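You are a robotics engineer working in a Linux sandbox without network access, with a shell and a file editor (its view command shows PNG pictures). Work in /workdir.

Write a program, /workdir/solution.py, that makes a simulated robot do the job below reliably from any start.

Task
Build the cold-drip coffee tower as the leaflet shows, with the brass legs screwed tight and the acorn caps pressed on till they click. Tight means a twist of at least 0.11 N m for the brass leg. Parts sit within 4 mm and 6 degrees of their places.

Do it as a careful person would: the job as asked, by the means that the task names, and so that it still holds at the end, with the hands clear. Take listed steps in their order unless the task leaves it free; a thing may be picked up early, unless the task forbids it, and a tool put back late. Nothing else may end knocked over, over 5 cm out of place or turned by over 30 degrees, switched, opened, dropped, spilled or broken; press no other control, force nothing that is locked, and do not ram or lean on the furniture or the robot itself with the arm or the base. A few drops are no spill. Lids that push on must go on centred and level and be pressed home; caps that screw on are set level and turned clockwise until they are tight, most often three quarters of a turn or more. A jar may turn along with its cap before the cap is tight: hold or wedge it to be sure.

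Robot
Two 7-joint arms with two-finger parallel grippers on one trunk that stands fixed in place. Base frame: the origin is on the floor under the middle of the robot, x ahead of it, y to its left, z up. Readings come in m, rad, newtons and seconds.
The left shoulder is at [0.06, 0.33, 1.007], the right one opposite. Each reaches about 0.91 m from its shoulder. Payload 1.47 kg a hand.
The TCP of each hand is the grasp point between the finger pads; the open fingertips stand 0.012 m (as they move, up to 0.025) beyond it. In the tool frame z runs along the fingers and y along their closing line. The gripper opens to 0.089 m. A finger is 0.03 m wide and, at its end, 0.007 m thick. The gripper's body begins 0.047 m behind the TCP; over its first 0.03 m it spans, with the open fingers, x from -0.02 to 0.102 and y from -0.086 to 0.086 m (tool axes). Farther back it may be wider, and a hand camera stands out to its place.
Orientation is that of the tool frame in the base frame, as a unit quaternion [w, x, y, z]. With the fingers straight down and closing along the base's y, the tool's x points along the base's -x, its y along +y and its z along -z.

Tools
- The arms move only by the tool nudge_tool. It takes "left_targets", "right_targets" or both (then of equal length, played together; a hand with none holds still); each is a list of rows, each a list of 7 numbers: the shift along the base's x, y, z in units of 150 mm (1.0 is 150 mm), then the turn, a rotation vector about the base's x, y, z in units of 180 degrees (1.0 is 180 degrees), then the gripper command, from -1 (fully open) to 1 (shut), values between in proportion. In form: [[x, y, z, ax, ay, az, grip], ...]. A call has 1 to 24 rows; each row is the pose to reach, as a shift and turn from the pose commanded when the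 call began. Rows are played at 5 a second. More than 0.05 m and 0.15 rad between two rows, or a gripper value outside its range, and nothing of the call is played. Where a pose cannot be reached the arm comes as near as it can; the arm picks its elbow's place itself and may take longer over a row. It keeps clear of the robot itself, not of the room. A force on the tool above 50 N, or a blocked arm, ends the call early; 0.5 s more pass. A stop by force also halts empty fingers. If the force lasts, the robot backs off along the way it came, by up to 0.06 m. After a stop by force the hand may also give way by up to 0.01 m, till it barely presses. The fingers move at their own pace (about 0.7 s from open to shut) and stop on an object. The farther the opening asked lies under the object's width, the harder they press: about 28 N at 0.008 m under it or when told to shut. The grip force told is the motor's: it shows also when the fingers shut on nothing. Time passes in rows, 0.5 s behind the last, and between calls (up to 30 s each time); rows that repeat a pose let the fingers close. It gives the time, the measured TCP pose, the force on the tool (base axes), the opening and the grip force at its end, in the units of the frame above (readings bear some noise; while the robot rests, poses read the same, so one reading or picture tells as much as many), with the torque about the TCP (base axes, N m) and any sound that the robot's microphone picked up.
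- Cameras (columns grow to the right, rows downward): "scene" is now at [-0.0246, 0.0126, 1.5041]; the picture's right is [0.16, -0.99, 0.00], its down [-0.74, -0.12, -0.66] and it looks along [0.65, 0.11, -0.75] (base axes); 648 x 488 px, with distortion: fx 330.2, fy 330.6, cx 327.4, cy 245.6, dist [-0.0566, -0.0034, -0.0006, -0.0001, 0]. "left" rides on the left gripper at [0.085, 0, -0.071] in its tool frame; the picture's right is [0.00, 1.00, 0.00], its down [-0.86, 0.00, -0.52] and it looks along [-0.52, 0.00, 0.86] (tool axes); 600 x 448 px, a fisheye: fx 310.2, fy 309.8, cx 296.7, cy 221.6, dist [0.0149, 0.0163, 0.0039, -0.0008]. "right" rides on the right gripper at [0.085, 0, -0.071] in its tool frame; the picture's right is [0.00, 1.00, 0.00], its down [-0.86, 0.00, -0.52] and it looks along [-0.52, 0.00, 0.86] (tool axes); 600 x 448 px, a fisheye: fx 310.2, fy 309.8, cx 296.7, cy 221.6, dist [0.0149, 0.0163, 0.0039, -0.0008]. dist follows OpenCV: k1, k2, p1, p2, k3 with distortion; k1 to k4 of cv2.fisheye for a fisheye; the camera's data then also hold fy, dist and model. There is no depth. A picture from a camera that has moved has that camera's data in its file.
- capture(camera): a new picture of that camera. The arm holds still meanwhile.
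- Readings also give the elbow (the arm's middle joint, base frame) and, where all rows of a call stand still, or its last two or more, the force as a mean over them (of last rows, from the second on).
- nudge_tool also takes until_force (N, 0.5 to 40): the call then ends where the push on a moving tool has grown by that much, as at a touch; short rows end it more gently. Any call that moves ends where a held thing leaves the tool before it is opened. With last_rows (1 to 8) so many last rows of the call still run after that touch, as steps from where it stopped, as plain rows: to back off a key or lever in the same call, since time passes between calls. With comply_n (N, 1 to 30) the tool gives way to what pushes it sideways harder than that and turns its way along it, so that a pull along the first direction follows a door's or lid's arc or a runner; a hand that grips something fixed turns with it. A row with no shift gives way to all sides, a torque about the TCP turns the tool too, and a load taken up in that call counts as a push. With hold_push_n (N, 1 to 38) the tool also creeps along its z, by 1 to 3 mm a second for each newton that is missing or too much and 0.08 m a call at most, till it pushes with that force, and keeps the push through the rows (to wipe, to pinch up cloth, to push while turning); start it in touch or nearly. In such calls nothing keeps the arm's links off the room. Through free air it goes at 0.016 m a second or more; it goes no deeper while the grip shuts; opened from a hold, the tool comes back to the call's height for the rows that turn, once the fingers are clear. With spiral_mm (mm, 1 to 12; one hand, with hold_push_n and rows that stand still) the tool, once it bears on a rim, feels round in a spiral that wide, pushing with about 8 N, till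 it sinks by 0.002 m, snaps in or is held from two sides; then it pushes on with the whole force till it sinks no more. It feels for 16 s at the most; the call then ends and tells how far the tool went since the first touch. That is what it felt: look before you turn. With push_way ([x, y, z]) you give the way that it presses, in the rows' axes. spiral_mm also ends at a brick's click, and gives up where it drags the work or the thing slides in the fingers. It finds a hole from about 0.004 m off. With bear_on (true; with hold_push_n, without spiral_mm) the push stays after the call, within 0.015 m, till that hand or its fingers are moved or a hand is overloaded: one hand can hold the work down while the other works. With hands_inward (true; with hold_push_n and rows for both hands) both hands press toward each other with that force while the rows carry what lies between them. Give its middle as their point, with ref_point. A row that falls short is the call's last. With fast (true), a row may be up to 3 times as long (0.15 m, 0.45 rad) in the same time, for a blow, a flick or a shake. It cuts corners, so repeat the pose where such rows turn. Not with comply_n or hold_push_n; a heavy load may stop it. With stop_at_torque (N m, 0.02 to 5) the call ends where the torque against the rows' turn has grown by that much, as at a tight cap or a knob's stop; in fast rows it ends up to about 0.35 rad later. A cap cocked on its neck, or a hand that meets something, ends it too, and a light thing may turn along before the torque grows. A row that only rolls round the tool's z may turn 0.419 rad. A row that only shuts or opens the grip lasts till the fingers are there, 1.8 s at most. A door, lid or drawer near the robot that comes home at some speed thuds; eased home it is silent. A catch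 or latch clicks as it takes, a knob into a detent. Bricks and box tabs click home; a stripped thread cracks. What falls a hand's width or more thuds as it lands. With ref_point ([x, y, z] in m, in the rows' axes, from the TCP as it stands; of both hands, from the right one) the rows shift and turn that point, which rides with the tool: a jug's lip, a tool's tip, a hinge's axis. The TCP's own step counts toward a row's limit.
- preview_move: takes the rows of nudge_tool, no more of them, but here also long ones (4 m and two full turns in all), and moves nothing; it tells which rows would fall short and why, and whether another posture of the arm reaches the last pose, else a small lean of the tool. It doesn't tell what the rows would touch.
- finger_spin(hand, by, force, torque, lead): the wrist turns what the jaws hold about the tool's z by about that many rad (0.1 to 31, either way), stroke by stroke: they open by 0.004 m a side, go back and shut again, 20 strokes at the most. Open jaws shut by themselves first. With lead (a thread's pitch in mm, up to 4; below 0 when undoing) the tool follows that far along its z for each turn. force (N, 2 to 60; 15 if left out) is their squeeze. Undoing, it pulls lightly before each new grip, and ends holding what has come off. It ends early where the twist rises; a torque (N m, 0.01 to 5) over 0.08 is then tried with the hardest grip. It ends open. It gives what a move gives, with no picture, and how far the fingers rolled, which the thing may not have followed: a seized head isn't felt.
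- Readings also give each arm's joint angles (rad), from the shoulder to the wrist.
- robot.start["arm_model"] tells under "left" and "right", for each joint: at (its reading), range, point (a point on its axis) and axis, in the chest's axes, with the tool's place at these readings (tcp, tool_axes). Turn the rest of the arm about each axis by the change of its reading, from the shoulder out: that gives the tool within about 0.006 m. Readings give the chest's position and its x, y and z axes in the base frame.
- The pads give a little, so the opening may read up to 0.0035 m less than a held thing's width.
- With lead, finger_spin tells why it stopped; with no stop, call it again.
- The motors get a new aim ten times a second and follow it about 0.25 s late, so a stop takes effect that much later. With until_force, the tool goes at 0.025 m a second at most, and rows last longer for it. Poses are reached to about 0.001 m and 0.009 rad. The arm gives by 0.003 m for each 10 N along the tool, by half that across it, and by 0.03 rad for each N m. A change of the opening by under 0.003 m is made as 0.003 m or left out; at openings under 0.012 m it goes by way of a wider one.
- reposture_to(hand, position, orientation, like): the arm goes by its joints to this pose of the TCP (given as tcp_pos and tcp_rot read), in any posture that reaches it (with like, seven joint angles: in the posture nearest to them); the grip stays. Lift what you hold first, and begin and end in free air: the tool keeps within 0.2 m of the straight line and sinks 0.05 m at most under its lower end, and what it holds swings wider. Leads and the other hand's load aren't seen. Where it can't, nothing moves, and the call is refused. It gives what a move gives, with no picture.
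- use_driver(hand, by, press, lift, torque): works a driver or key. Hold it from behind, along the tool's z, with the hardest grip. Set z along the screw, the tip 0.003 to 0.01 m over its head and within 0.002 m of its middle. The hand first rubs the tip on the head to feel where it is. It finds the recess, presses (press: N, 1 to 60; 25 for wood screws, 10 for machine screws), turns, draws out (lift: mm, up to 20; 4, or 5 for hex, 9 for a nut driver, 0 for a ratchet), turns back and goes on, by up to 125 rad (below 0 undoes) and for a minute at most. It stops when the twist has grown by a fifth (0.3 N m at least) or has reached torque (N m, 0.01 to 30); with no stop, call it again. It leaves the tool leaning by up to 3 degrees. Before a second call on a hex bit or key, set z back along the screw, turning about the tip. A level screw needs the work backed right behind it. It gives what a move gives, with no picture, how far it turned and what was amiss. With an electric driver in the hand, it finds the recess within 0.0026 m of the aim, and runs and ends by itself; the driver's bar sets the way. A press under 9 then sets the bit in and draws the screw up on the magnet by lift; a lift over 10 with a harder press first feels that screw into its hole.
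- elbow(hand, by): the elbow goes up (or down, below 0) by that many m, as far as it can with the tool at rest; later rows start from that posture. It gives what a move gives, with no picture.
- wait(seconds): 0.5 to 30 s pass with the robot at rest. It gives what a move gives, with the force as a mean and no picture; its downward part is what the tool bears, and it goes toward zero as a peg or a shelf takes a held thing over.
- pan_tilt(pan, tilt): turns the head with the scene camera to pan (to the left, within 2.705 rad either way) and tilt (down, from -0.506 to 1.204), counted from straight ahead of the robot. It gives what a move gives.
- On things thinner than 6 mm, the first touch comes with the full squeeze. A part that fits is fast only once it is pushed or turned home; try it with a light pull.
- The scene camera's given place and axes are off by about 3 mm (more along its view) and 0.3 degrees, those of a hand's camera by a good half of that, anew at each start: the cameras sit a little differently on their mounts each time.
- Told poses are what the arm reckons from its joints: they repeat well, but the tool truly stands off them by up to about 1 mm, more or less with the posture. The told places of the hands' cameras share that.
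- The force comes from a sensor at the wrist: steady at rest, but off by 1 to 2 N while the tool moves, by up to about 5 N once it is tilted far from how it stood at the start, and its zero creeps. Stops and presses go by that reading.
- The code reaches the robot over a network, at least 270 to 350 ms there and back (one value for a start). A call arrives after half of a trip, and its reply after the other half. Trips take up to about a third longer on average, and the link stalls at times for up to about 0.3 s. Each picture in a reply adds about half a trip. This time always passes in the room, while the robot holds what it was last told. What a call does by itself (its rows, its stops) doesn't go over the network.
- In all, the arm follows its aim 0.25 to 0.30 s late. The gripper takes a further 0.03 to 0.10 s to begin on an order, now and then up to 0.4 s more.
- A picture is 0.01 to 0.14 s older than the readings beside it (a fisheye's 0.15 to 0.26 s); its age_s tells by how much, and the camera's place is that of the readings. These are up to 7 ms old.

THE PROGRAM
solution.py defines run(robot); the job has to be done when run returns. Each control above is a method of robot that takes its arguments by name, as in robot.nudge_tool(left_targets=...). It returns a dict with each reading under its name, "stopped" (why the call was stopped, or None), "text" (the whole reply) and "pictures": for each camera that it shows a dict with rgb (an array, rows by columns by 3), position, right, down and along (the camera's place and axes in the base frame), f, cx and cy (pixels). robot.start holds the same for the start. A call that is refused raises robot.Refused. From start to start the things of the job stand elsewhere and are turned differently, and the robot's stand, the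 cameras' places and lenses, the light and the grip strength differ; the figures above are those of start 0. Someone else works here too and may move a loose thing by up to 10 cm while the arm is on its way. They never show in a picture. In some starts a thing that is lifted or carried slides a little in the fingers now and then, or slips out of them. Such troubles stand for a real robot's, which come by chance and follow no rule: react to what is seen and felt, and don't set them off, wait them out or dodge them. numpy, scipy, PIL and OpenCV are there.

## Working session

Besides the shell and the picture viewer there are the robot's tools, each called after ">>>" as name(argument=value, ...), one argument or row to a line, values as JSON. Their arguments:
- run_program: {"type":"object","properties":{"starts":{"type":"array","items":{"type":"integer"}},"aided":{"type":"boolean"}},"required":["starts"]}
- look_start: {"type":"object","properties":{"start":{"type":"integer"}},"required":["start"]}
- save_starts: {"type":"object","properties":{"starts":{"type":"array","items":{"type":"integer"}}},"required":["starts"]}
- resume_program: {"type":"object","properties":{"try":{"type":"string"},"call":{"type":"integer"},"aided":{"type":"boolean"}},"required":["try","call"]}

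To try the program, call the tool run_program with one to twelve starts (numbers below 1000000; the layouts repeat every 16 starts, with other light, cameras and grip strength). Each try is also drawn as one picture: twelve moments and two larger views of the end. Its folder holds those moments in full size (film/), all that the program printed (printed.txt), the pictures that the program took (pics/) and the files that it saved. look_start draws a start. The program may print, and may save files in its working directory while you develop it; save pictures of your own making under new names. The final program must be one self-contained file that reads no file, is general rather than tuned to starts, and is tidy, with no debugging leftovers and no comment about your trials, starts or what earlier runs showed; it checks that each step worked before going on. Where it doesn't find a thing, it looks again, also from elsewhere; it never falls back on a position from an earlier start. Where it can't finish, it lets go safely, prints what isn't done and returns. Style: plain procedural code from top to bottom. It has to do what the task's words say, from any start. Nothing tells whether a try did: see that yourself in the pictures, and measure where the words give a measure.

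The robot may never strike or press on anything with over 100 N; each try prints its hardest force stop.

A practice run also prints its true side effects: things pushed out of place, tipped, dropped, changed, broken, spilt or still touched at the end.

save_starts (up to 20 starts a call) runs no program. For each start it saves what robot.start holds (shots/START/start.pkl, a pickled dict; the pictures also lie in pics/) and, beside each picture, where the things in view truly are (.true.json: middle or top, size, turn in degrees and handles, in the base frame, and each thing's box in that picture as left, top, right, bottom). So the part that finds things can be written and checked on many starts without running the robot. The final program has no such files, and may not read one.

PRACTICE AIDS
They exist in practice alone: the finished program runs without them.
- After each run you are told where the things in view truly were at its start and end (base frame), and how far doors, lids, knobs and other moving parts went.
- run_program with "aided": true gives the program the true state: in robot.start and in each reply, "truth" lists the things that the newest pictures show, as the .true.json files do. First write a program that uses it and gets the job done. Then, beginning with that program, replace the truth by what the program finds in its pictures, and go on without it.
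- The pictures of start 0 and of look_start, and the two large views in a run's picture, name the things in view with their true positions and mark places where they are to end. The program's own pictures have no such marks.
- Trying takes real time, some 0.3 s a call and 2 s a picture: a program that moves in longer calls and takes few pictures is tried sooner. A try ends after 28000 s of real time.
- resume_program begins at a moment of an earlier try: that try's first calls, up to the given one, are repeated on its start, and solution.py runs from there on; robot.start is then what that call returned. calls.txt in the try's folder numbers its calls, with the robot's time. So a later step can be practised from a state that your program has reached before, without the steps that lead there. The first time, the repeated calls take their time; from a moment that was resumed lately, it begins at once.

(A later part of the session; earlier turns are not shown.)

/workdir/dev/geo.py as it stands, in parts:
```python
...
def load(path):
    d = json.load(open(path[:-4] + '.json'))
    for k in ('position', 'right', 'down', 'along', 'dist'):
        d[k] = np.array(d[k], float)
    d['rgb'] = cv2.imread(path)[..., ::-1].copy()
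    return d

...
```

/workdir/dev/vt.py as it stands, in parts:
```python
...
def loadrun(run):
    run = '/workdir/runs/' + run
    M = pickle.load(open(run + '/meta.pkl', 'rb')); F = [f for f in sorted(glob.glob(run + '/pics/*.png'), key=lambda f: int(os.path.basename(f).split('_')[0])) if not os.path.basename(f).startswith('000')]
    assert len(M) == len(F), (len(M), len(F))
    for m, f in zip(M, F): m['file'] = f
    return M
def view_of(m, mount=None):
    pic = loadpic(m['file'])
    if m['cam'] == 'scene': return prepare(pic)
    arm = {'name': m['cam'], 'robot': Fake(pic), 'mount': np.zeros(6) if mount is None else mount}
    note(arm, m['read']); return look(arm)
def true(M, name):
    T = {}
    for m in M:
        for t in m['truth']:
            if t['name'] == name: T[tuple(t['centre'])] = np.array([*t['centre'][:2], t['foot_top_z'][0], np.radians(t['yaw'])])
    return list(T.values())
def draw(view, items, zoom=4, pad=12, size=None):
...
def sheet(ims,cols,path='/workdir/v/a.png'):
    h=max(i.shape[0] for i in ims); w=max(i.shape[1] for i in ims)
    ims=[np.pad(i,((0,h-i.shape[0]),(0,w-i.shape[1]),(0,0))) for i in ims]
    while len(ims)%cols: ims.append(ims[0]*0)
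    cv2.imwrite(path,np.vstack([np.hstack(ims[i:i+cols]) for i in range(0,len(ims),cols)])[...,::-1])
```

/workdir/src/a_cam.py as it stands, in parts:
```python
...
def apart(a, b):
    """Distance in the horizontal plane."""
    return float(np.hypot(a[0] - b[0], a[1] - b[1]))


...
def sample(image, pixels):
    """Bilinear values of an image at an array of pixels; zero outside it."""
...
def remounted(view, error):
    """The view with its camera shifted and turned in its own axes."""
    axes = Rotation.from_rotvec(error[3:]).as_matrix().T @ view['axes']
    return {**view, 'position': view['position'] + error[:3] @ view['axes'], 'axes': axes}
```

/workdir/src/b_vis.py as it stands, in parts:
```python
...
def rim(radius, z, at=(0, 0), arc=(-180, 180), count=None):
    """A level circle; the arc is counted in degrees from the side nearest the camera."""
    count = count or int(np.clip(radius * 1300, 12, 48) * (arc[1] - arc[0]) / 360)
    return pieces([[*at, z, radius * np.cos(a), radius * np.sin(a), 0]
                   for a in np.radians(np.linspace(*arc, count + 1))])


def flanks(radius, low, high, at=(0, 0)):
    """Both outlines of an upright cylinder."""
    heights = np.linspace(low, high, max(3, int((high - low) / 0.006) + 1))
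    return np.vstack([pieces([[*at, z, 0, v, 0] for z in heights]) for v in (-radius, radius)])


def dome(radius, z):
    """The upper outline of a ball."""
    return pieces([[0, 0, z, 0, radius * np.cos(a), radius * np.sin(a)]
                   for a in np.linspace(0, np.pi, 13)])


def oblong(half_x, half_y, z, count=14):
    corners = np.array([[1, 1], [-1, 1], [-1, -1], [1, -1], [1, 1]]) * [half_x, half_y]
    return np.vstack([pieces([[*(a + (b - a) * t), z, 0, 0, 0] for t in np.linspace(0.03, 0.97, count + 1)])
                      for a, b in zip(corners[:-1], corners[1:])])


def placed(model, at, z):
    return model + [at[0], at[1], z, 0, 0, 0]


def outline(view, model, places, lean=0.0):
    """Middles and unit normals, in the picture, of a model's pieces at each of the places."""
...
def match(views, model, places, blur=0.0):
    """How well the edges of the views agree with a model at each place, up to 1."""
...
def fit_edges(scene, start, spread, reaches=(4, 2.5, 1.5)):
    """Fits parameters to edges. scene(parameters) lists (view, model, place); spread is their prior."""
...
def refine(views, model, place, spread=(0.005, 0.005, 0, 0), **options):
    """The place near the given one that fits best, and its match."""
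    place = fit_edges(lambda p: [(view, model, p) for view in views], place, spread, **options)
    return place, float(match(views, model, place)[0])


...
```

View /workdir/v/a.png

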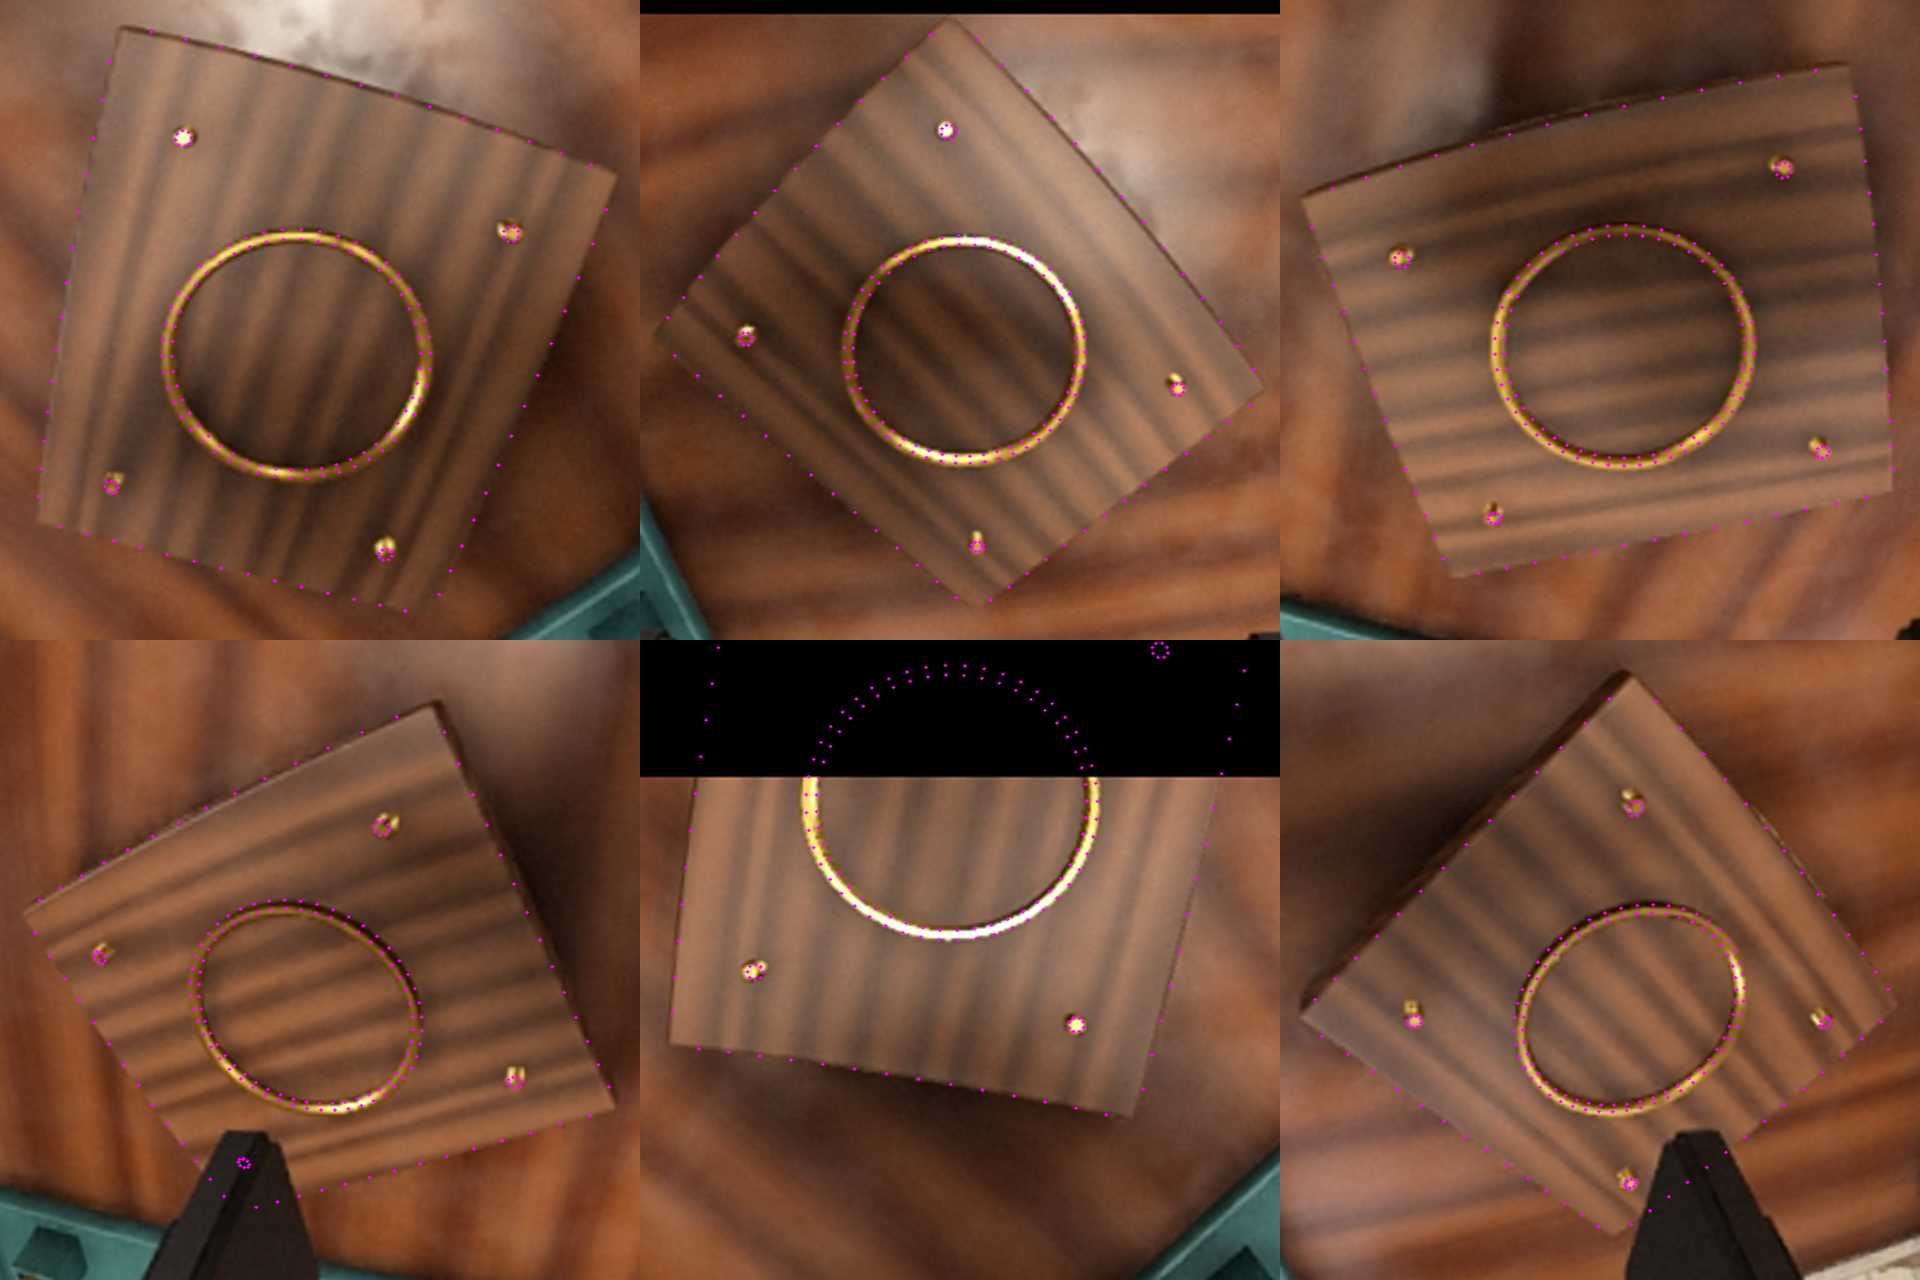

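```bash
cd /workdir; cat > /tmp/t.py <<'E'
exec(open('/workdir/dev/vt.py').read())
CORNERS=np.array([[1,1],[-1,1],[-1,-1],[1,-1]])*[0.058,0.048]
def base(ro=0.0415,ri=0.0385,zr=0.0265,hx=0.085,hy=0.075,zs=0.031,rs=0.0025):
    return np.vstack([oblong(hx,hy,0.024,count=24),rim(ro,zr),rim(ri,zr)]+[placed(rim(rs,zs,count=10),c,0) for c in CORNERS])
mounts={}
for s in (1,4,6,12,13,14):
    M=loadrun(f'013_start{s}'); b=true(M,'coffee tower base')[0]
    for cam in ('left','right'):
        V=[view_of(m) for m in M if m['tag']=='cal' and m['cam']==cam]
        t=time.time(); B=base()
        x=fit_edges(lambda p:[(remounted(v,p[4:]),B,p[:4]) for v in V],[*b,0,0,0,0,0,0],[.005,.005,0,.05,.002,.002,.003,.003,.003,.003],reaches=(8,5,3,2,1.5))
        sc=match([remounted(v,x[4:]) for v in V],B,x[:4])[0]
        d0=[0.0415,0.0385,0.0265,0.085,0.075,0.031,0.0025]
        y=fit_edges(lambda p:[(remounted(v,p[4:10]),base(*p[10:]),p[:4]) for v in V],[*x,*d0],[.005,.005,0,.05,.002,.002,.003,.003,.003,.003]+[0.002]*7,reaches=(2,1.5))
        print(s,cam,'err',((x[:4]-b)*1000).round(1),'mount',(x[4:]*1000).round(1),'%.2f'%sc,'dims',((y[10:]-d0)*1000).round(2),'%.1fs'%(time.time()-t))
        mounts[s,cam]=x[4:]
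pickle.dump(mounts,open('/tmp/mounts.pkl','wb'))
E
python3 /tmp/t.py
```

```text
1 left err [ 1.  -0.7  0.   0.3] mount [ 2.3 -0.3  0.7 -9.  -2.4 -1.3] 0.71 dims [-0.33  0.13  1.83 -0.76 -0.98 -0.33 -0.54] 1.1s
1 right err [ 2.8 -1.1  0.  -3.1] mount [ 1.6  1.2 -2.9 -0.1  0.  -0.5] 0.61 dims [ 0. -0.  0. -0.  0. -0.  0.] 0.9s
4 left err [ 0.7  0.3  0.  -3.4] mount [  1.2  -4.7  -4.5 -10.8   0.6   0.1] 0.68 dims [-0.13 -0.06  1.44 -0.53 -0.64  0.27 -0.51] 1.0s
4 right err [ 0.9  1.2  0.  -6.3] mount [-0.5 -0.3  1.3 -1.7  2.4  1.7] 0.66 dims [-0.25 -0.27  1.5  -0.21 -1.03  0.76 -0.38] 1.1s
6 left err [ 0.9  1.7  0.  -4.9] mount [  2.3  -3.3  -4.2 -17.2  -0.3  -0.6] 0.69 dims [-0.26  0.03  2.2  -0.51 -1.26  0.09 -0.6 ] 1.0s
6 right err [ 0.3  1.1  0.  -7. ] mount [ 1.8  1.  -6.3 -4.1 -0.9 -0.8] 0.65 dims [-0.23 -0.56  0.68 -0.96 -0.84  0.26 -0.49] 1.0s
12 left err [-0.5  1.   0.  -6.3] mount [ 0.7 -0.  -1.8 -1.9  9.1  0.3] 0.68 dims [-0.4  -0.22  0.7  -1.45 -1.2  -0.32 -0.52] 1.2s
12 right err [-0.7  1.2  0.  -5.1] mount [  2.5  -0.6  -3.4 -14.   -5.1  -0.8] 0.65 dims [-0.24 -0.52  0.72 -0.89 -0.72 -0.41 -0.33] 0.8s
13 left err [-0.2  0.1  0.  -4.4] mount [-0.9 -0.5  0.8 -0.4 12.   0.5] 0.69 dims [-0.37 -0.28  0.86 -0.97 -0.65  0.26 -0.41] 0.9s
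13 right err [-0.1 -0.4  0.   1.2] mount [-0.4  4.4 -3.6 12.6  5.9  0.6] 0.69 dims [ 0.38  0.69 -0.01 -0.37 -0.77  0.95 -0.45] 0.9s
14 left err [-1.2 -0.9  0.   7.9] mount [  0.7  -3.6   2.4 -18.1  -1.5  -0.9] 0.70 dims [-0.13  0.04  2.82 -0.02  0.05  1.22 -0.4 ] 0.9s
14 right err [-0.9  0.4  0.   7.5] mount [ 1.1  1.5 -3.9  4.  -0.1 -0.2] 0.69 dims [-0.28 -0.51  1.4  -0.73 -0.74  0.29 -0.39] 0.8s
```

```bash
cd /workdir; cat > src/b2_parts.py <<'E'
# ------------------------------------------------------------------- parts

TABLE = 0.755
TRAY = 0.761
CORNERS = np.array([[1, 1], [-1, 1], [-1, -1], [1, -1]]) * [0.058, 0.048]
NEAR_SIDE = (-85, 85)


def at_corners(model, z=0.0):
    return np.vstack([placed(model, corner, z) for corner in CORNERS])


def pin(low, high):
    return np.vstack([rim(0.004, high), flanks(0.004, low + 0.003, high - 0.002)])


def rod(bare, shoulder, top):
    return np.vstack([flanks(0.009, bare, shoulder), rim(0.009, shoulder, arc=(-140, 140), count=16),
                      pin(shoulder, top)])


def shelf(hole):
    return np.vstack([oblong(0.075, 0.065, 0.012), rim(hole, 0.012), at_corners(rim(0.005, 0.012))])


RING = np.vstack([rim(0.0413, 0.028), rim(0.0383, 0.028)])
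BASE = np.vstack([oblong(0.0843, 0.0743, 0.024, count=24), RING, at_corners(rim(0.0021, 0.031, count=10))])
LEG = rod(0.04, 0.110, 0.142)
POST = rod(0.035, 0.094, 0.116)
WIDE, NARROW = shelf(0.026), shelf(0.01775)
CAP = np.vstack([dome(0.0085, 0.012), flanks(0.0087, 0.001, 0.012), rim(0.0087, 0, arc=NEAR_SIDE, count=10)])
CARAFE = np.vstack([rim(0.0255, 0.080), rim(0.0225, 0.080), rim(0.027, 0.072, arc=NEAR_SIDE), rim(0.036, 0.003, arc=NEAR_SIDE)])
CUP = np.vstack([rim(0.025, 0.068), rim(0.0225, 0.068), rim(0.032, 0.022, arc=(-110, 110))])
FILTER = np.vstack([rim(0.0175, 0.002), rim(0.00675, 0.082), flanks(0.00675, 0.068, 0.082), flanks(0.0015, 0.01, 0.062)])
TANK = np.vstack([rim(0.036, 0.100), rim(0.033, 0.100), flanks(0.036, 0.03, 0.1)])
LID = np.vstack([rim(0.037, 0.015), rim(0.0085, 0.033), flanks(0.0085, 0.016, 0.033)])
E
mv src/b_vis.py src/b1_vis.py; cat > /tmp/t.py <<'E'
exec(open('/workdir/dev/vt.py').read())
mounts=pickle.load(open('/tmp/mounts.pkl','rb'))
ims=[]
for s in (1,12):
  M=loadrun(f'013_start{s}')
  V={c:[view_of(m,mounts[s,c]) for m in M if m['tag']=='tray' and m['cam']==c] for c in ('left','right')}
  for name,mod,c in (('brass leg',LEG,'left'),('wide-hole shelf',WIDE,'left'),('black post',POST,'right'),('cold brew carafe',CARAFE,'right'),('grounds cup',CUP,'right'),('stem filter',FILTER,'right'),('drip tank',TANK,'right'),('drip tank lid',LID,'right')):
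    b=true(M,name)[0]
    v=min(V[c],key=lambda v:apart(v['position'],b))
    p,sc=refine([v],mod,b,spread=(.005,.005,0,.02)); print(name,((p-b)*1000).round(1),'%.2f'%sc)
    ims.append(draw(v,[(mod,p)],size=480))
sheet(ims,4)
E
python3 /tmp/t.py
```

```text
brass leg [ 0.5 -1.2  0.   0. ] 0.69
wide-hole shelf [ 0.4 -0.3  0.  -6. ] 0.86
black post [ 0.7 -0.6  0.   0. ] 0.49
cold brew carafe [0.9 0.6 0.  0. ] 0.58
grounds cup [ 1.3 -1.7  0.   0. ] 0.76
stem filter [ 1.7 -2.4  0.   0. ] 0.33
drip tank [-0.5  0.3  0.   0. ] 0.53
drip tank lid [ 0.9 -1.2  0.   0. ] 0.81
brass leg [-0.8  0.1  0.   0. ] 0.70
wide-hole shelf [-0.2  1.5  0.  -5.3] 0.85
black post [-1.4  3.8  0.   0. ] 0.51
cold brew carafe [-0.5 -0.1  0.   0. ] 0.63
grounds cup [-1.5  1.6  0.   0. ] 0.72
stem filter [-0.4  1.2  0.   0. ] 0.49
drip tank [-0.3  0.5  0.   0. ] 0.75
drip tank lid [1.1 0.9 0.  0. ] 0.72
```

View /workdir/v/a.png

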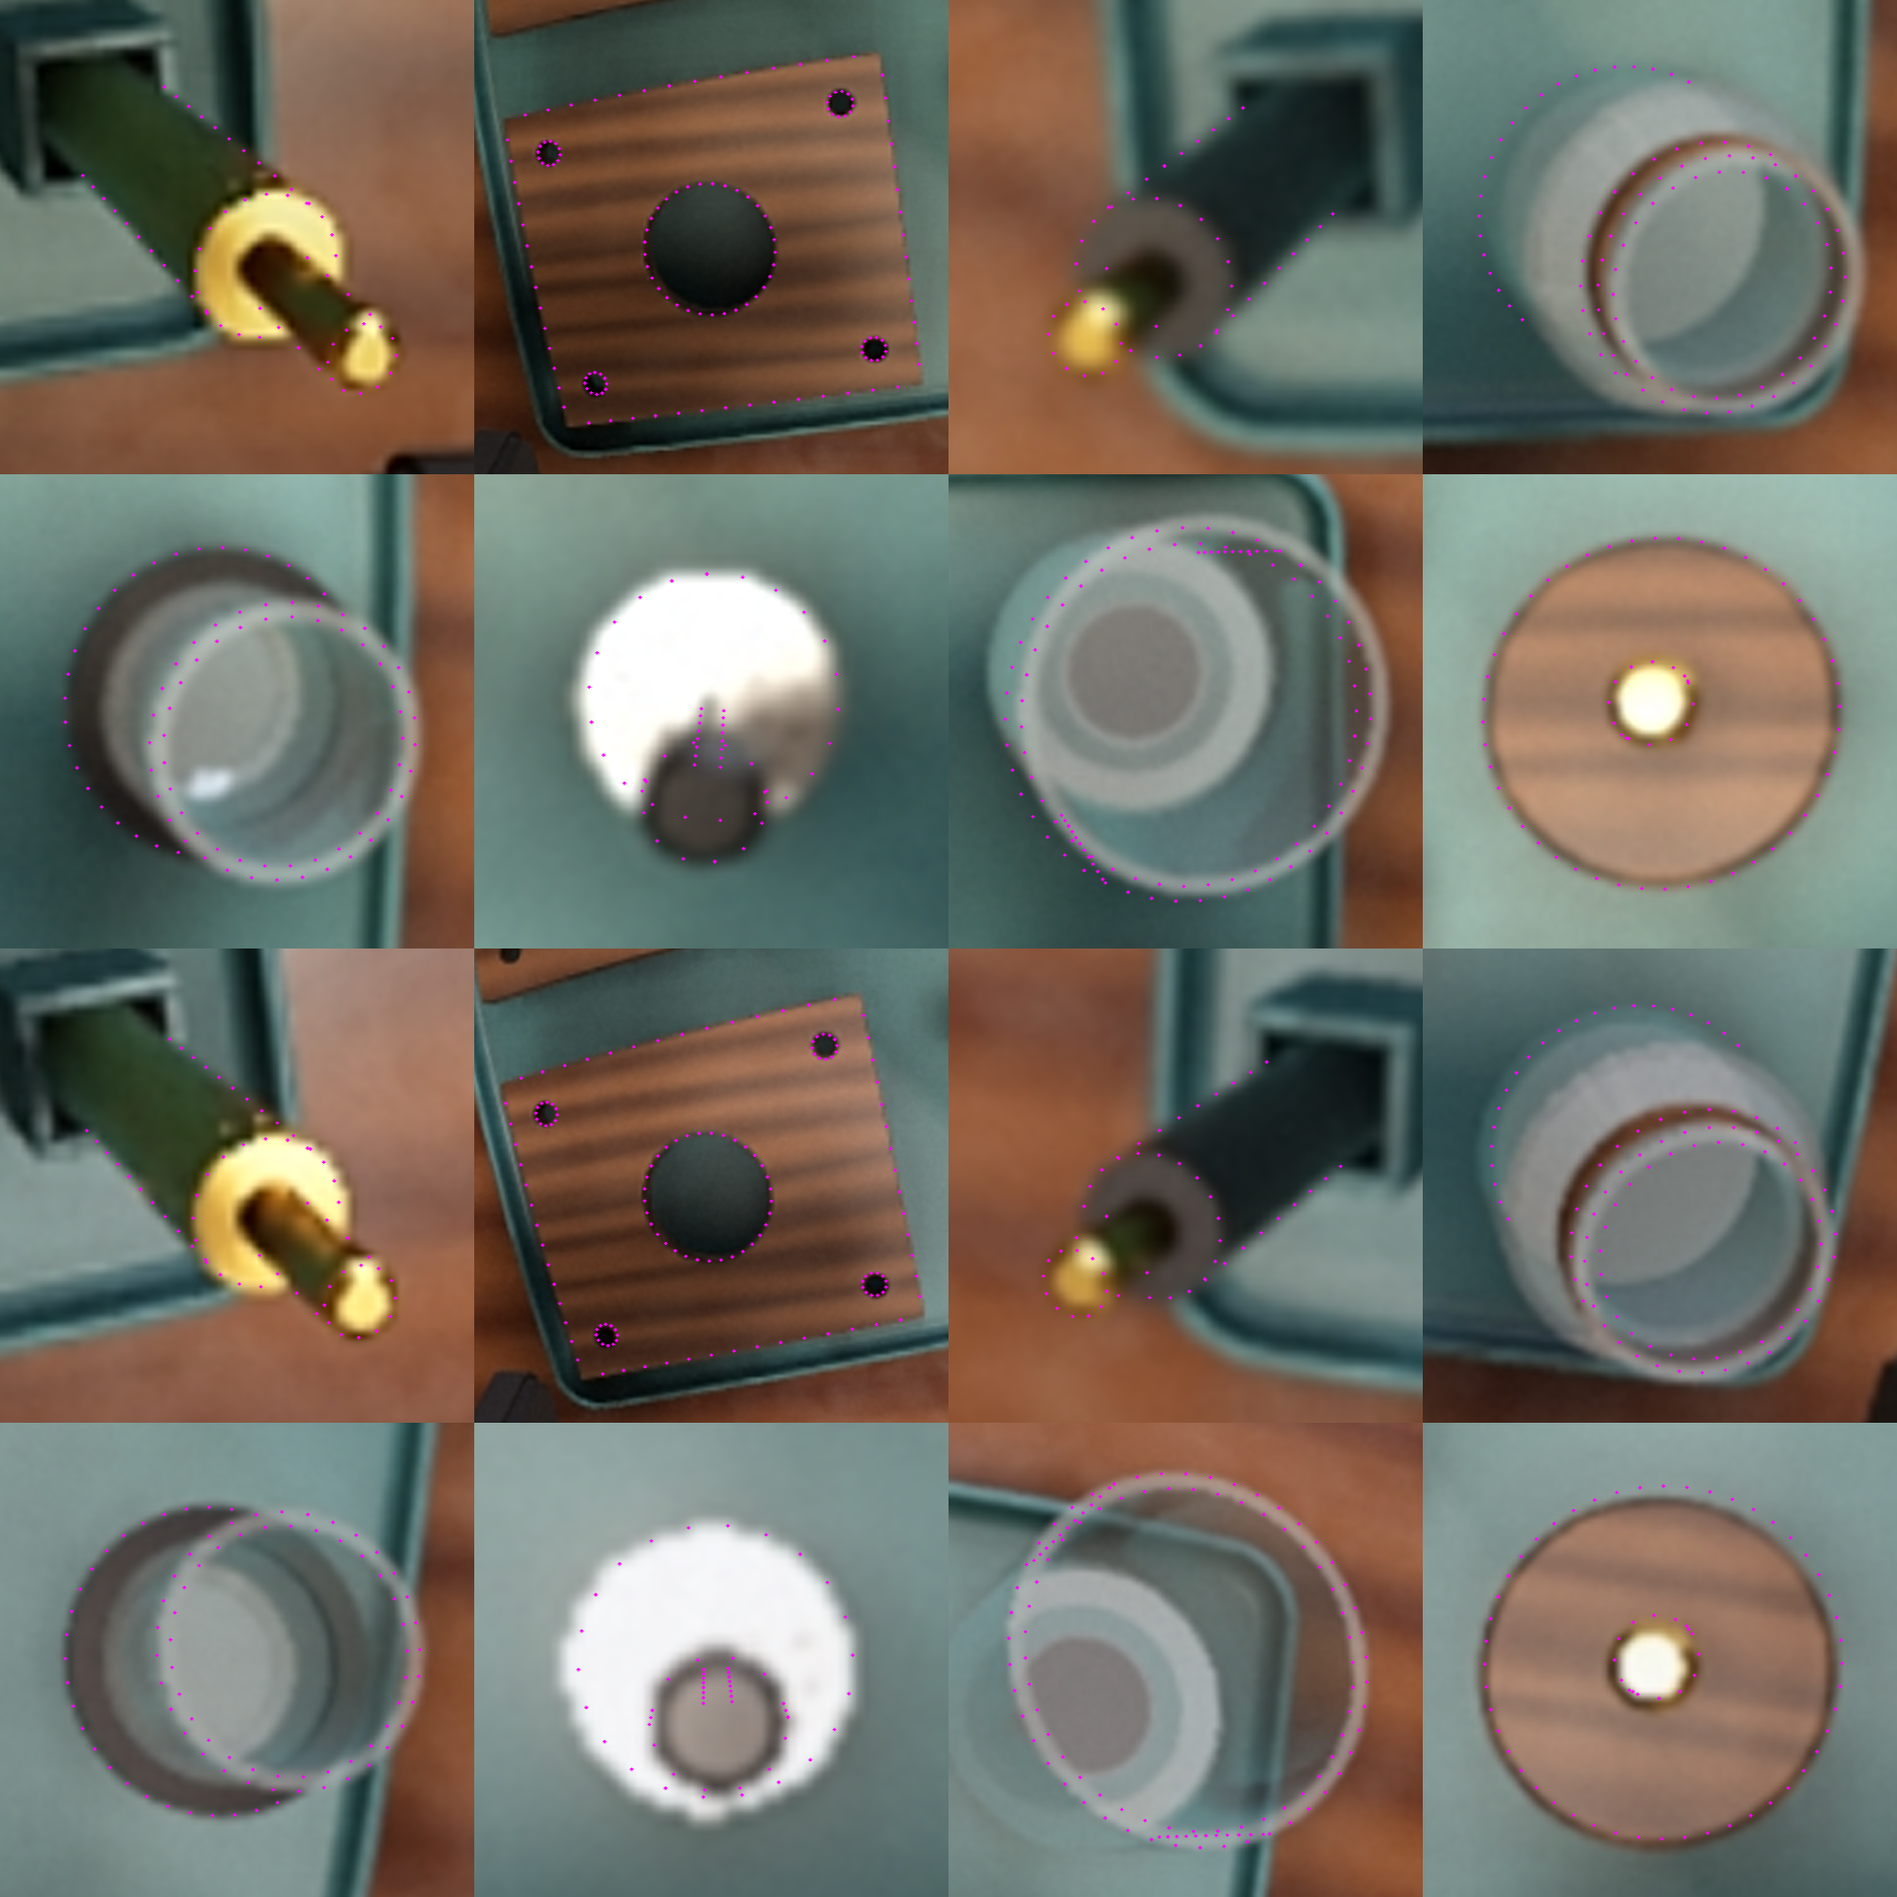

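```bash
cd /workdir; cat > /tmp/t.py <<'E'
exec(open('/workdir/dev/vt.py').read())
mounts=pickle.load(open('/tmp/mounts.pkl','rb')); out={}
for s in (1,4,6,12,13,14):
  M=loadrun(f'013_start{s}')
  for c in ('left','right'):
    V=[view_of(m) for m in M if m['tag'] in('tray','cal') and m['cam']==c]
    L=[('coffee tower base',BASE),('wide-hole shelf',WIDE),('narrow-hole shelf',NARROW),('brass leg',LEG),('black post',POST),('grounds cup',CUP),('drip tank lid',LID)]
    items=[(mod,b) for n,mod in L for b in true(M,n)]
    pairs=[]
    m0=mounts[s,c]
    P=[]
    for i,(mod,b) in enumerate(items):
        vs=[k for k,v in enumerate(V) if (sample(v['clear'],outline(v,mod,b)[0])>0.9).mean()>0.5 and apart(v['position'],b)<0.27]
        if len(vs)>=2: P.append((mod,refine([remounted(V[k],m0) for k in vs],mod,b,spread=(.005,.005,0,.02),reaches=(6,3))[0],vs,b))
    def scene(p):
        W=[remounted(v,p[:6]) for v in V]
        return [(W[k],mod,b0+[p[6+3*i],p[7+3*i],0,p[8+3*i]]) for i,(mod,b0,vs,b) in enumerate(P) for k in vs]
    x=fit_edges(scene,[*m0*[1,1,1,.5,.5,.5],*[0]*3*len(P)],[.003,.003,.005,.006,.006,.003]+[.003,.003,.02]*len(P),reaches=(4,2.5,1.5))
    E=np.array([(b0[:2]+x[6+3*i:8+3*i]-b[:2]) for i,(mod,b0,vs,b) in enumerate(P)])*1000
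    print(s,c,'mount',(x[:6]*1000).round(1),'was',(m0*1000).round(1),len(P),'err mean',E.mean(0).round(1),'sd',E.std(0).round(2),flush=True); out[s,c]=x[:6]
pickle.dump(out,open('/tmp/mounts2.pkl','wb'))
E
time python3 /tmp/t.py
```

```text
1 left mount [ 2.   1.9  2.9  1.2 -1.9  1.7] was [ 2.3 -0.3  0.7 -9.  -2.4 -1.3] 7 err mean [ 0.8 -0.2] sd [0.28 0.32]
1 right mount [ 1.8  1.1 -1.9  0.3 -0.3 -0. ] was [ 1.6  1.2 -2.9 -0.1  0.  -0.5] 7 err mean [ 1.6 -1.6] sd [0.61 0.2 ]
4 left mount [ 1.2 -3.2 -2.8 -4.1  1.5 -3.4] was [  1.2  -4.7  -4.5 -10.8   0.6   0.1] 7 err mean [0.3 1. ] sd [0.25 0.61]
4 right mount [-0.4 -0.   3.3 -0.5  3.8 -2.5] was [-0.5 -0.3  1.3 -1.7  2.4  1.7] 7 err mean [-0.5  2.4] sd [0.37 0.55]
6 left mount [ 2.2  1.6 -2.5  2.4 -0.  -0.5] was [  2.3  -3.3  -4.2 -17.2  -0.3  -0.6] 7 err mean [0.1 1.3] sd [0.47 0.26]
6 right mount [ 1.8  1.3 -4.5 -2.1 -0.2 -3.5] was [ 1.8  1.  -6.3 -4.1 -0.9 -0.8] 7 err mean [-0.3  1.5] sd [0.66 0.35]
12 left mount [1.  1.2 1.2 4.6 8.8 0.2] was [ 0.7 -0.  -1.8 -1.9  9.1  0.3] 8 err mean [-0.3  1.1] sd [0.2  0.32]
12 right mount [ 1.9  1.2 -1.  -5.9 -2.4 -3. ] was [  2.5  -0.6  -3.4 -14.   -5.1  -0.8] 7 err mean [-1.   1.8] sd [0.4  0.45]
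13 left mount [ 1.4 -1.2  3.2 -1.6  4.  -0.9] was [-0.9 -0.5  0.8 -0.4 12.   0.5] 8 err mean [-0.4  0.4] sd [0.46 0.55]
13 right mount [-0.2  2.2 -2.1  4.9  4.3  3. ] was [-0.4  4.4 -3.6 12.6  5.9  0.6] 7 err mean [-0.9 -0.3] sd [0.28 0.34]
14 left mount [-0.2 -0.3  3.4 -4.4  1.2  5. ] was [  0.7  -3.6   2.4 -18.1  -1.5  -0.9] 7 err mean [-1.  -0.2] sd [0.21 0.42]
14 right mount [ 2.1  0.6 -1.8  1.9 -3.8  0.2] was [ 1.1  1.5 -3.9  4.  -0.1 -0.2] 6 err mean [-1.8  0.9] sd [0.32 0.41]
real	0m23.923s
user	0m41.057s
sys	0m0.118s
```

```bash
cd /workdir; cat > /tmp/t.py <<'E'
exec(open('/workdir/dev/vt.py').read())
mounts=pickle.load(open('/tmp/mounts2.pkl','rb'))
D={}
for s in (1,4,6,12,13,14):
  M=loadrun(f'013_start{s}')
  for c in ('left','right'): D[s,c]=M,[view_of(m,mounts[s,c]) for m in M if m['tag'] in('tray','cal') and m['cam']==c]
N=NEAR_SIDE
specs={
 'cold brew carafe':('right',lambda a,b,c,d,e,f,g,h,i:np.vstack([rim(a,.080),rim(b,.080),rim(c,d,arc=(-70,70)),rim(e,f,arc=N),rim(g,h,arc=(-70,70))]),[.0255,.0225,.027,.057,.036,.05,.036,.001,0]),
 'grounds cup':('right',lambda a,b,c,d,e,f:np.vstack([rim(a,.068),rim(b,.068),rim(c,d,arc=(-110,110)),rim(e,f,arc=N)]),[.025,.0225,.032,.018,.025,.022]),
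 'stem filter':('right',lambda a,b,c,d,e:np.vstack([rim(a,b),rim(c,d,arc=(95,265)),rim(c,e,arc=N)]),[.018,.002,.007,.081,.069]),
 'drip tank':('right',lambda a,b,c,d,e,f:np.vstack([rim(a,.1),rim(b,.1),rim(c,d),rim(e,f)]),[.036,.033,.033,.022,.015,.015]),
 'drip tank lid':('right',lambda a,b,c,d,e,f:np.vstack([rim(a,b,arc=(95,265)),rim(a,c,arc=N),rim(d,e,arc=(95,265)),rim(f,.033)]),[.037,.014,.008,.0085,.031,.007]),
 'black post':('right',lambda a,b,c,d,e:np.vstack([flanks(a,.035,.094),rim(b,c,arc=(-140,140),count=16),rim(d,e,arc=(95,265),count=8),flanks(d,.098,.114)]),[.009,.009,.094,.004,.115]),
 'brass leg':('left',lambda a,b,c,d,e:np.vstack([flanks(a,.04,.11),rim(b,c,arc=(-140,140),count=16),rim(d,e,arc=(95,265),count=8),flanks(d,.114,.14)]),[.009,.009,.11,.004,.141]),
 'wide-hole shelf':('left',lambda a,b,c,d,e,f,g:np.vstack([oblong(a,b,g),rim(c,g)]+[placed(rim(d,g),k*[e,f],0) for k in np.sign(CORNERS)]),[.075,.065,.026,.005,.058,.048,.012]),
 'narrow-hole shelf':('left',lambda a,b,c,d,e,f,g:np.vstack([oblong(a,b,g),rim(c,g)]+[placed(rim(d,g),k*[e,f],0) for k in np.sign(CORNERS)]),[.075,.065,.01775,.005,.058,.048,.012]),
 'coffee tower base':('left',lambda a,b,c,d,e,f,g:np.vstack([oblong(a,b,.024,count=24),rim(c,e),rim(d,e),at_corners(rim(f,g,count=10))]),[.085,.075,.0413,.0383,.028,.0021,.031]),
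}
ims=[]
for name,(c,f,d0) in specs.items():
    P=[]
    for s in (1,4,6,12,13,14):
        M,V=D[s,c]; b=sorted(true(M,name),key=lambda p:p[0])[0]; mod=f(*d0)
        vs=[v for v in V if (sample(v['clear'],outline(v,mod,b)[0])>0.9).mean()>0.7 and apart(v['position'],b)<0.25]
        P.append((refine(vs,mod,b,spread=(.005,.005,0,.02),reaches=(5,3,2))[0],vs))
    n=len(d0); shape=f(*d0).shape
    def scene(p):
        mod=f(*p[:n])
        if mod.shape!=shape: mod=f(*d0)
        return [(v,mod,b+[p[n+2*i],p[n+2*i+1],0,0]) for i,(b,vs) in enumerate(P) for v in vs]
    _rim=rim
    def rim(radius,z,at=(0,0),arc=(-180,180),count=None): return _rim(radius,z,at,arc,count or 20)
    shape=f(*d0).shape
    x=fit_edges(scene,[*d0,*[0]*12],[.003]*(n+12),reaches=(3,2,1.5,1.5))
    sc=[match([v],m,p)[0] for v,m,p in scene(x)]
    print(name,(x[:n]*1000).round(1),'score %.2f min %.2f'%(np.mean(sc),min(sc)),flush=True)
    S=scene(x)
    if c=='right':
        for k in (0,len(S)//2,-1): ims.append(draw(S[k][0],[S[k][1:]],size=320))
    rim=_rim
sheet(ims,6)
E
time python3 /tmp/t.py
```

```text
cold brew carafe [27.  22.8 26.8 64.5 36.2 48.9 35.8 -0.4 -0. ] score 0.76 min 0.68
grounds cup [25.7 21.9 32.2 22.3 25.2 25.9] score 0.84 min 0.77
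stem filter [18.1  5.7  6.6 81.1 69. ] score 0.88 min 0.69
drip tank [36.7 33.2 36.2 21.6 16.7 23.4] score 0.74 min 0.56
drip tank lid [37.5 13.9 11.   6.3 32.8  6.3] score 0.87 min 0.81
black post [  8.5   9.   95.6   3.1 116. ] score 0.65 min 0.42
brass leg [  8.8   9.2 110.7   3.7 140.7] score 0.71 min 0.58
wide-hole shelf [75.  65.1 26.3  4.5 58.1 48.1 11.9] score 0.90 min 0.85
narrow-hole shelf [75.  65.1 17.7  4.6 58.  48.  12.1] score 0.91 min 0.89
coffee tower base [84.1 74.1 41.7 39.  28.7  2.  31.2] score 0.66 min 0.60
real	0m14.289s
user	0m21.535s
sys	0m0.674s
```

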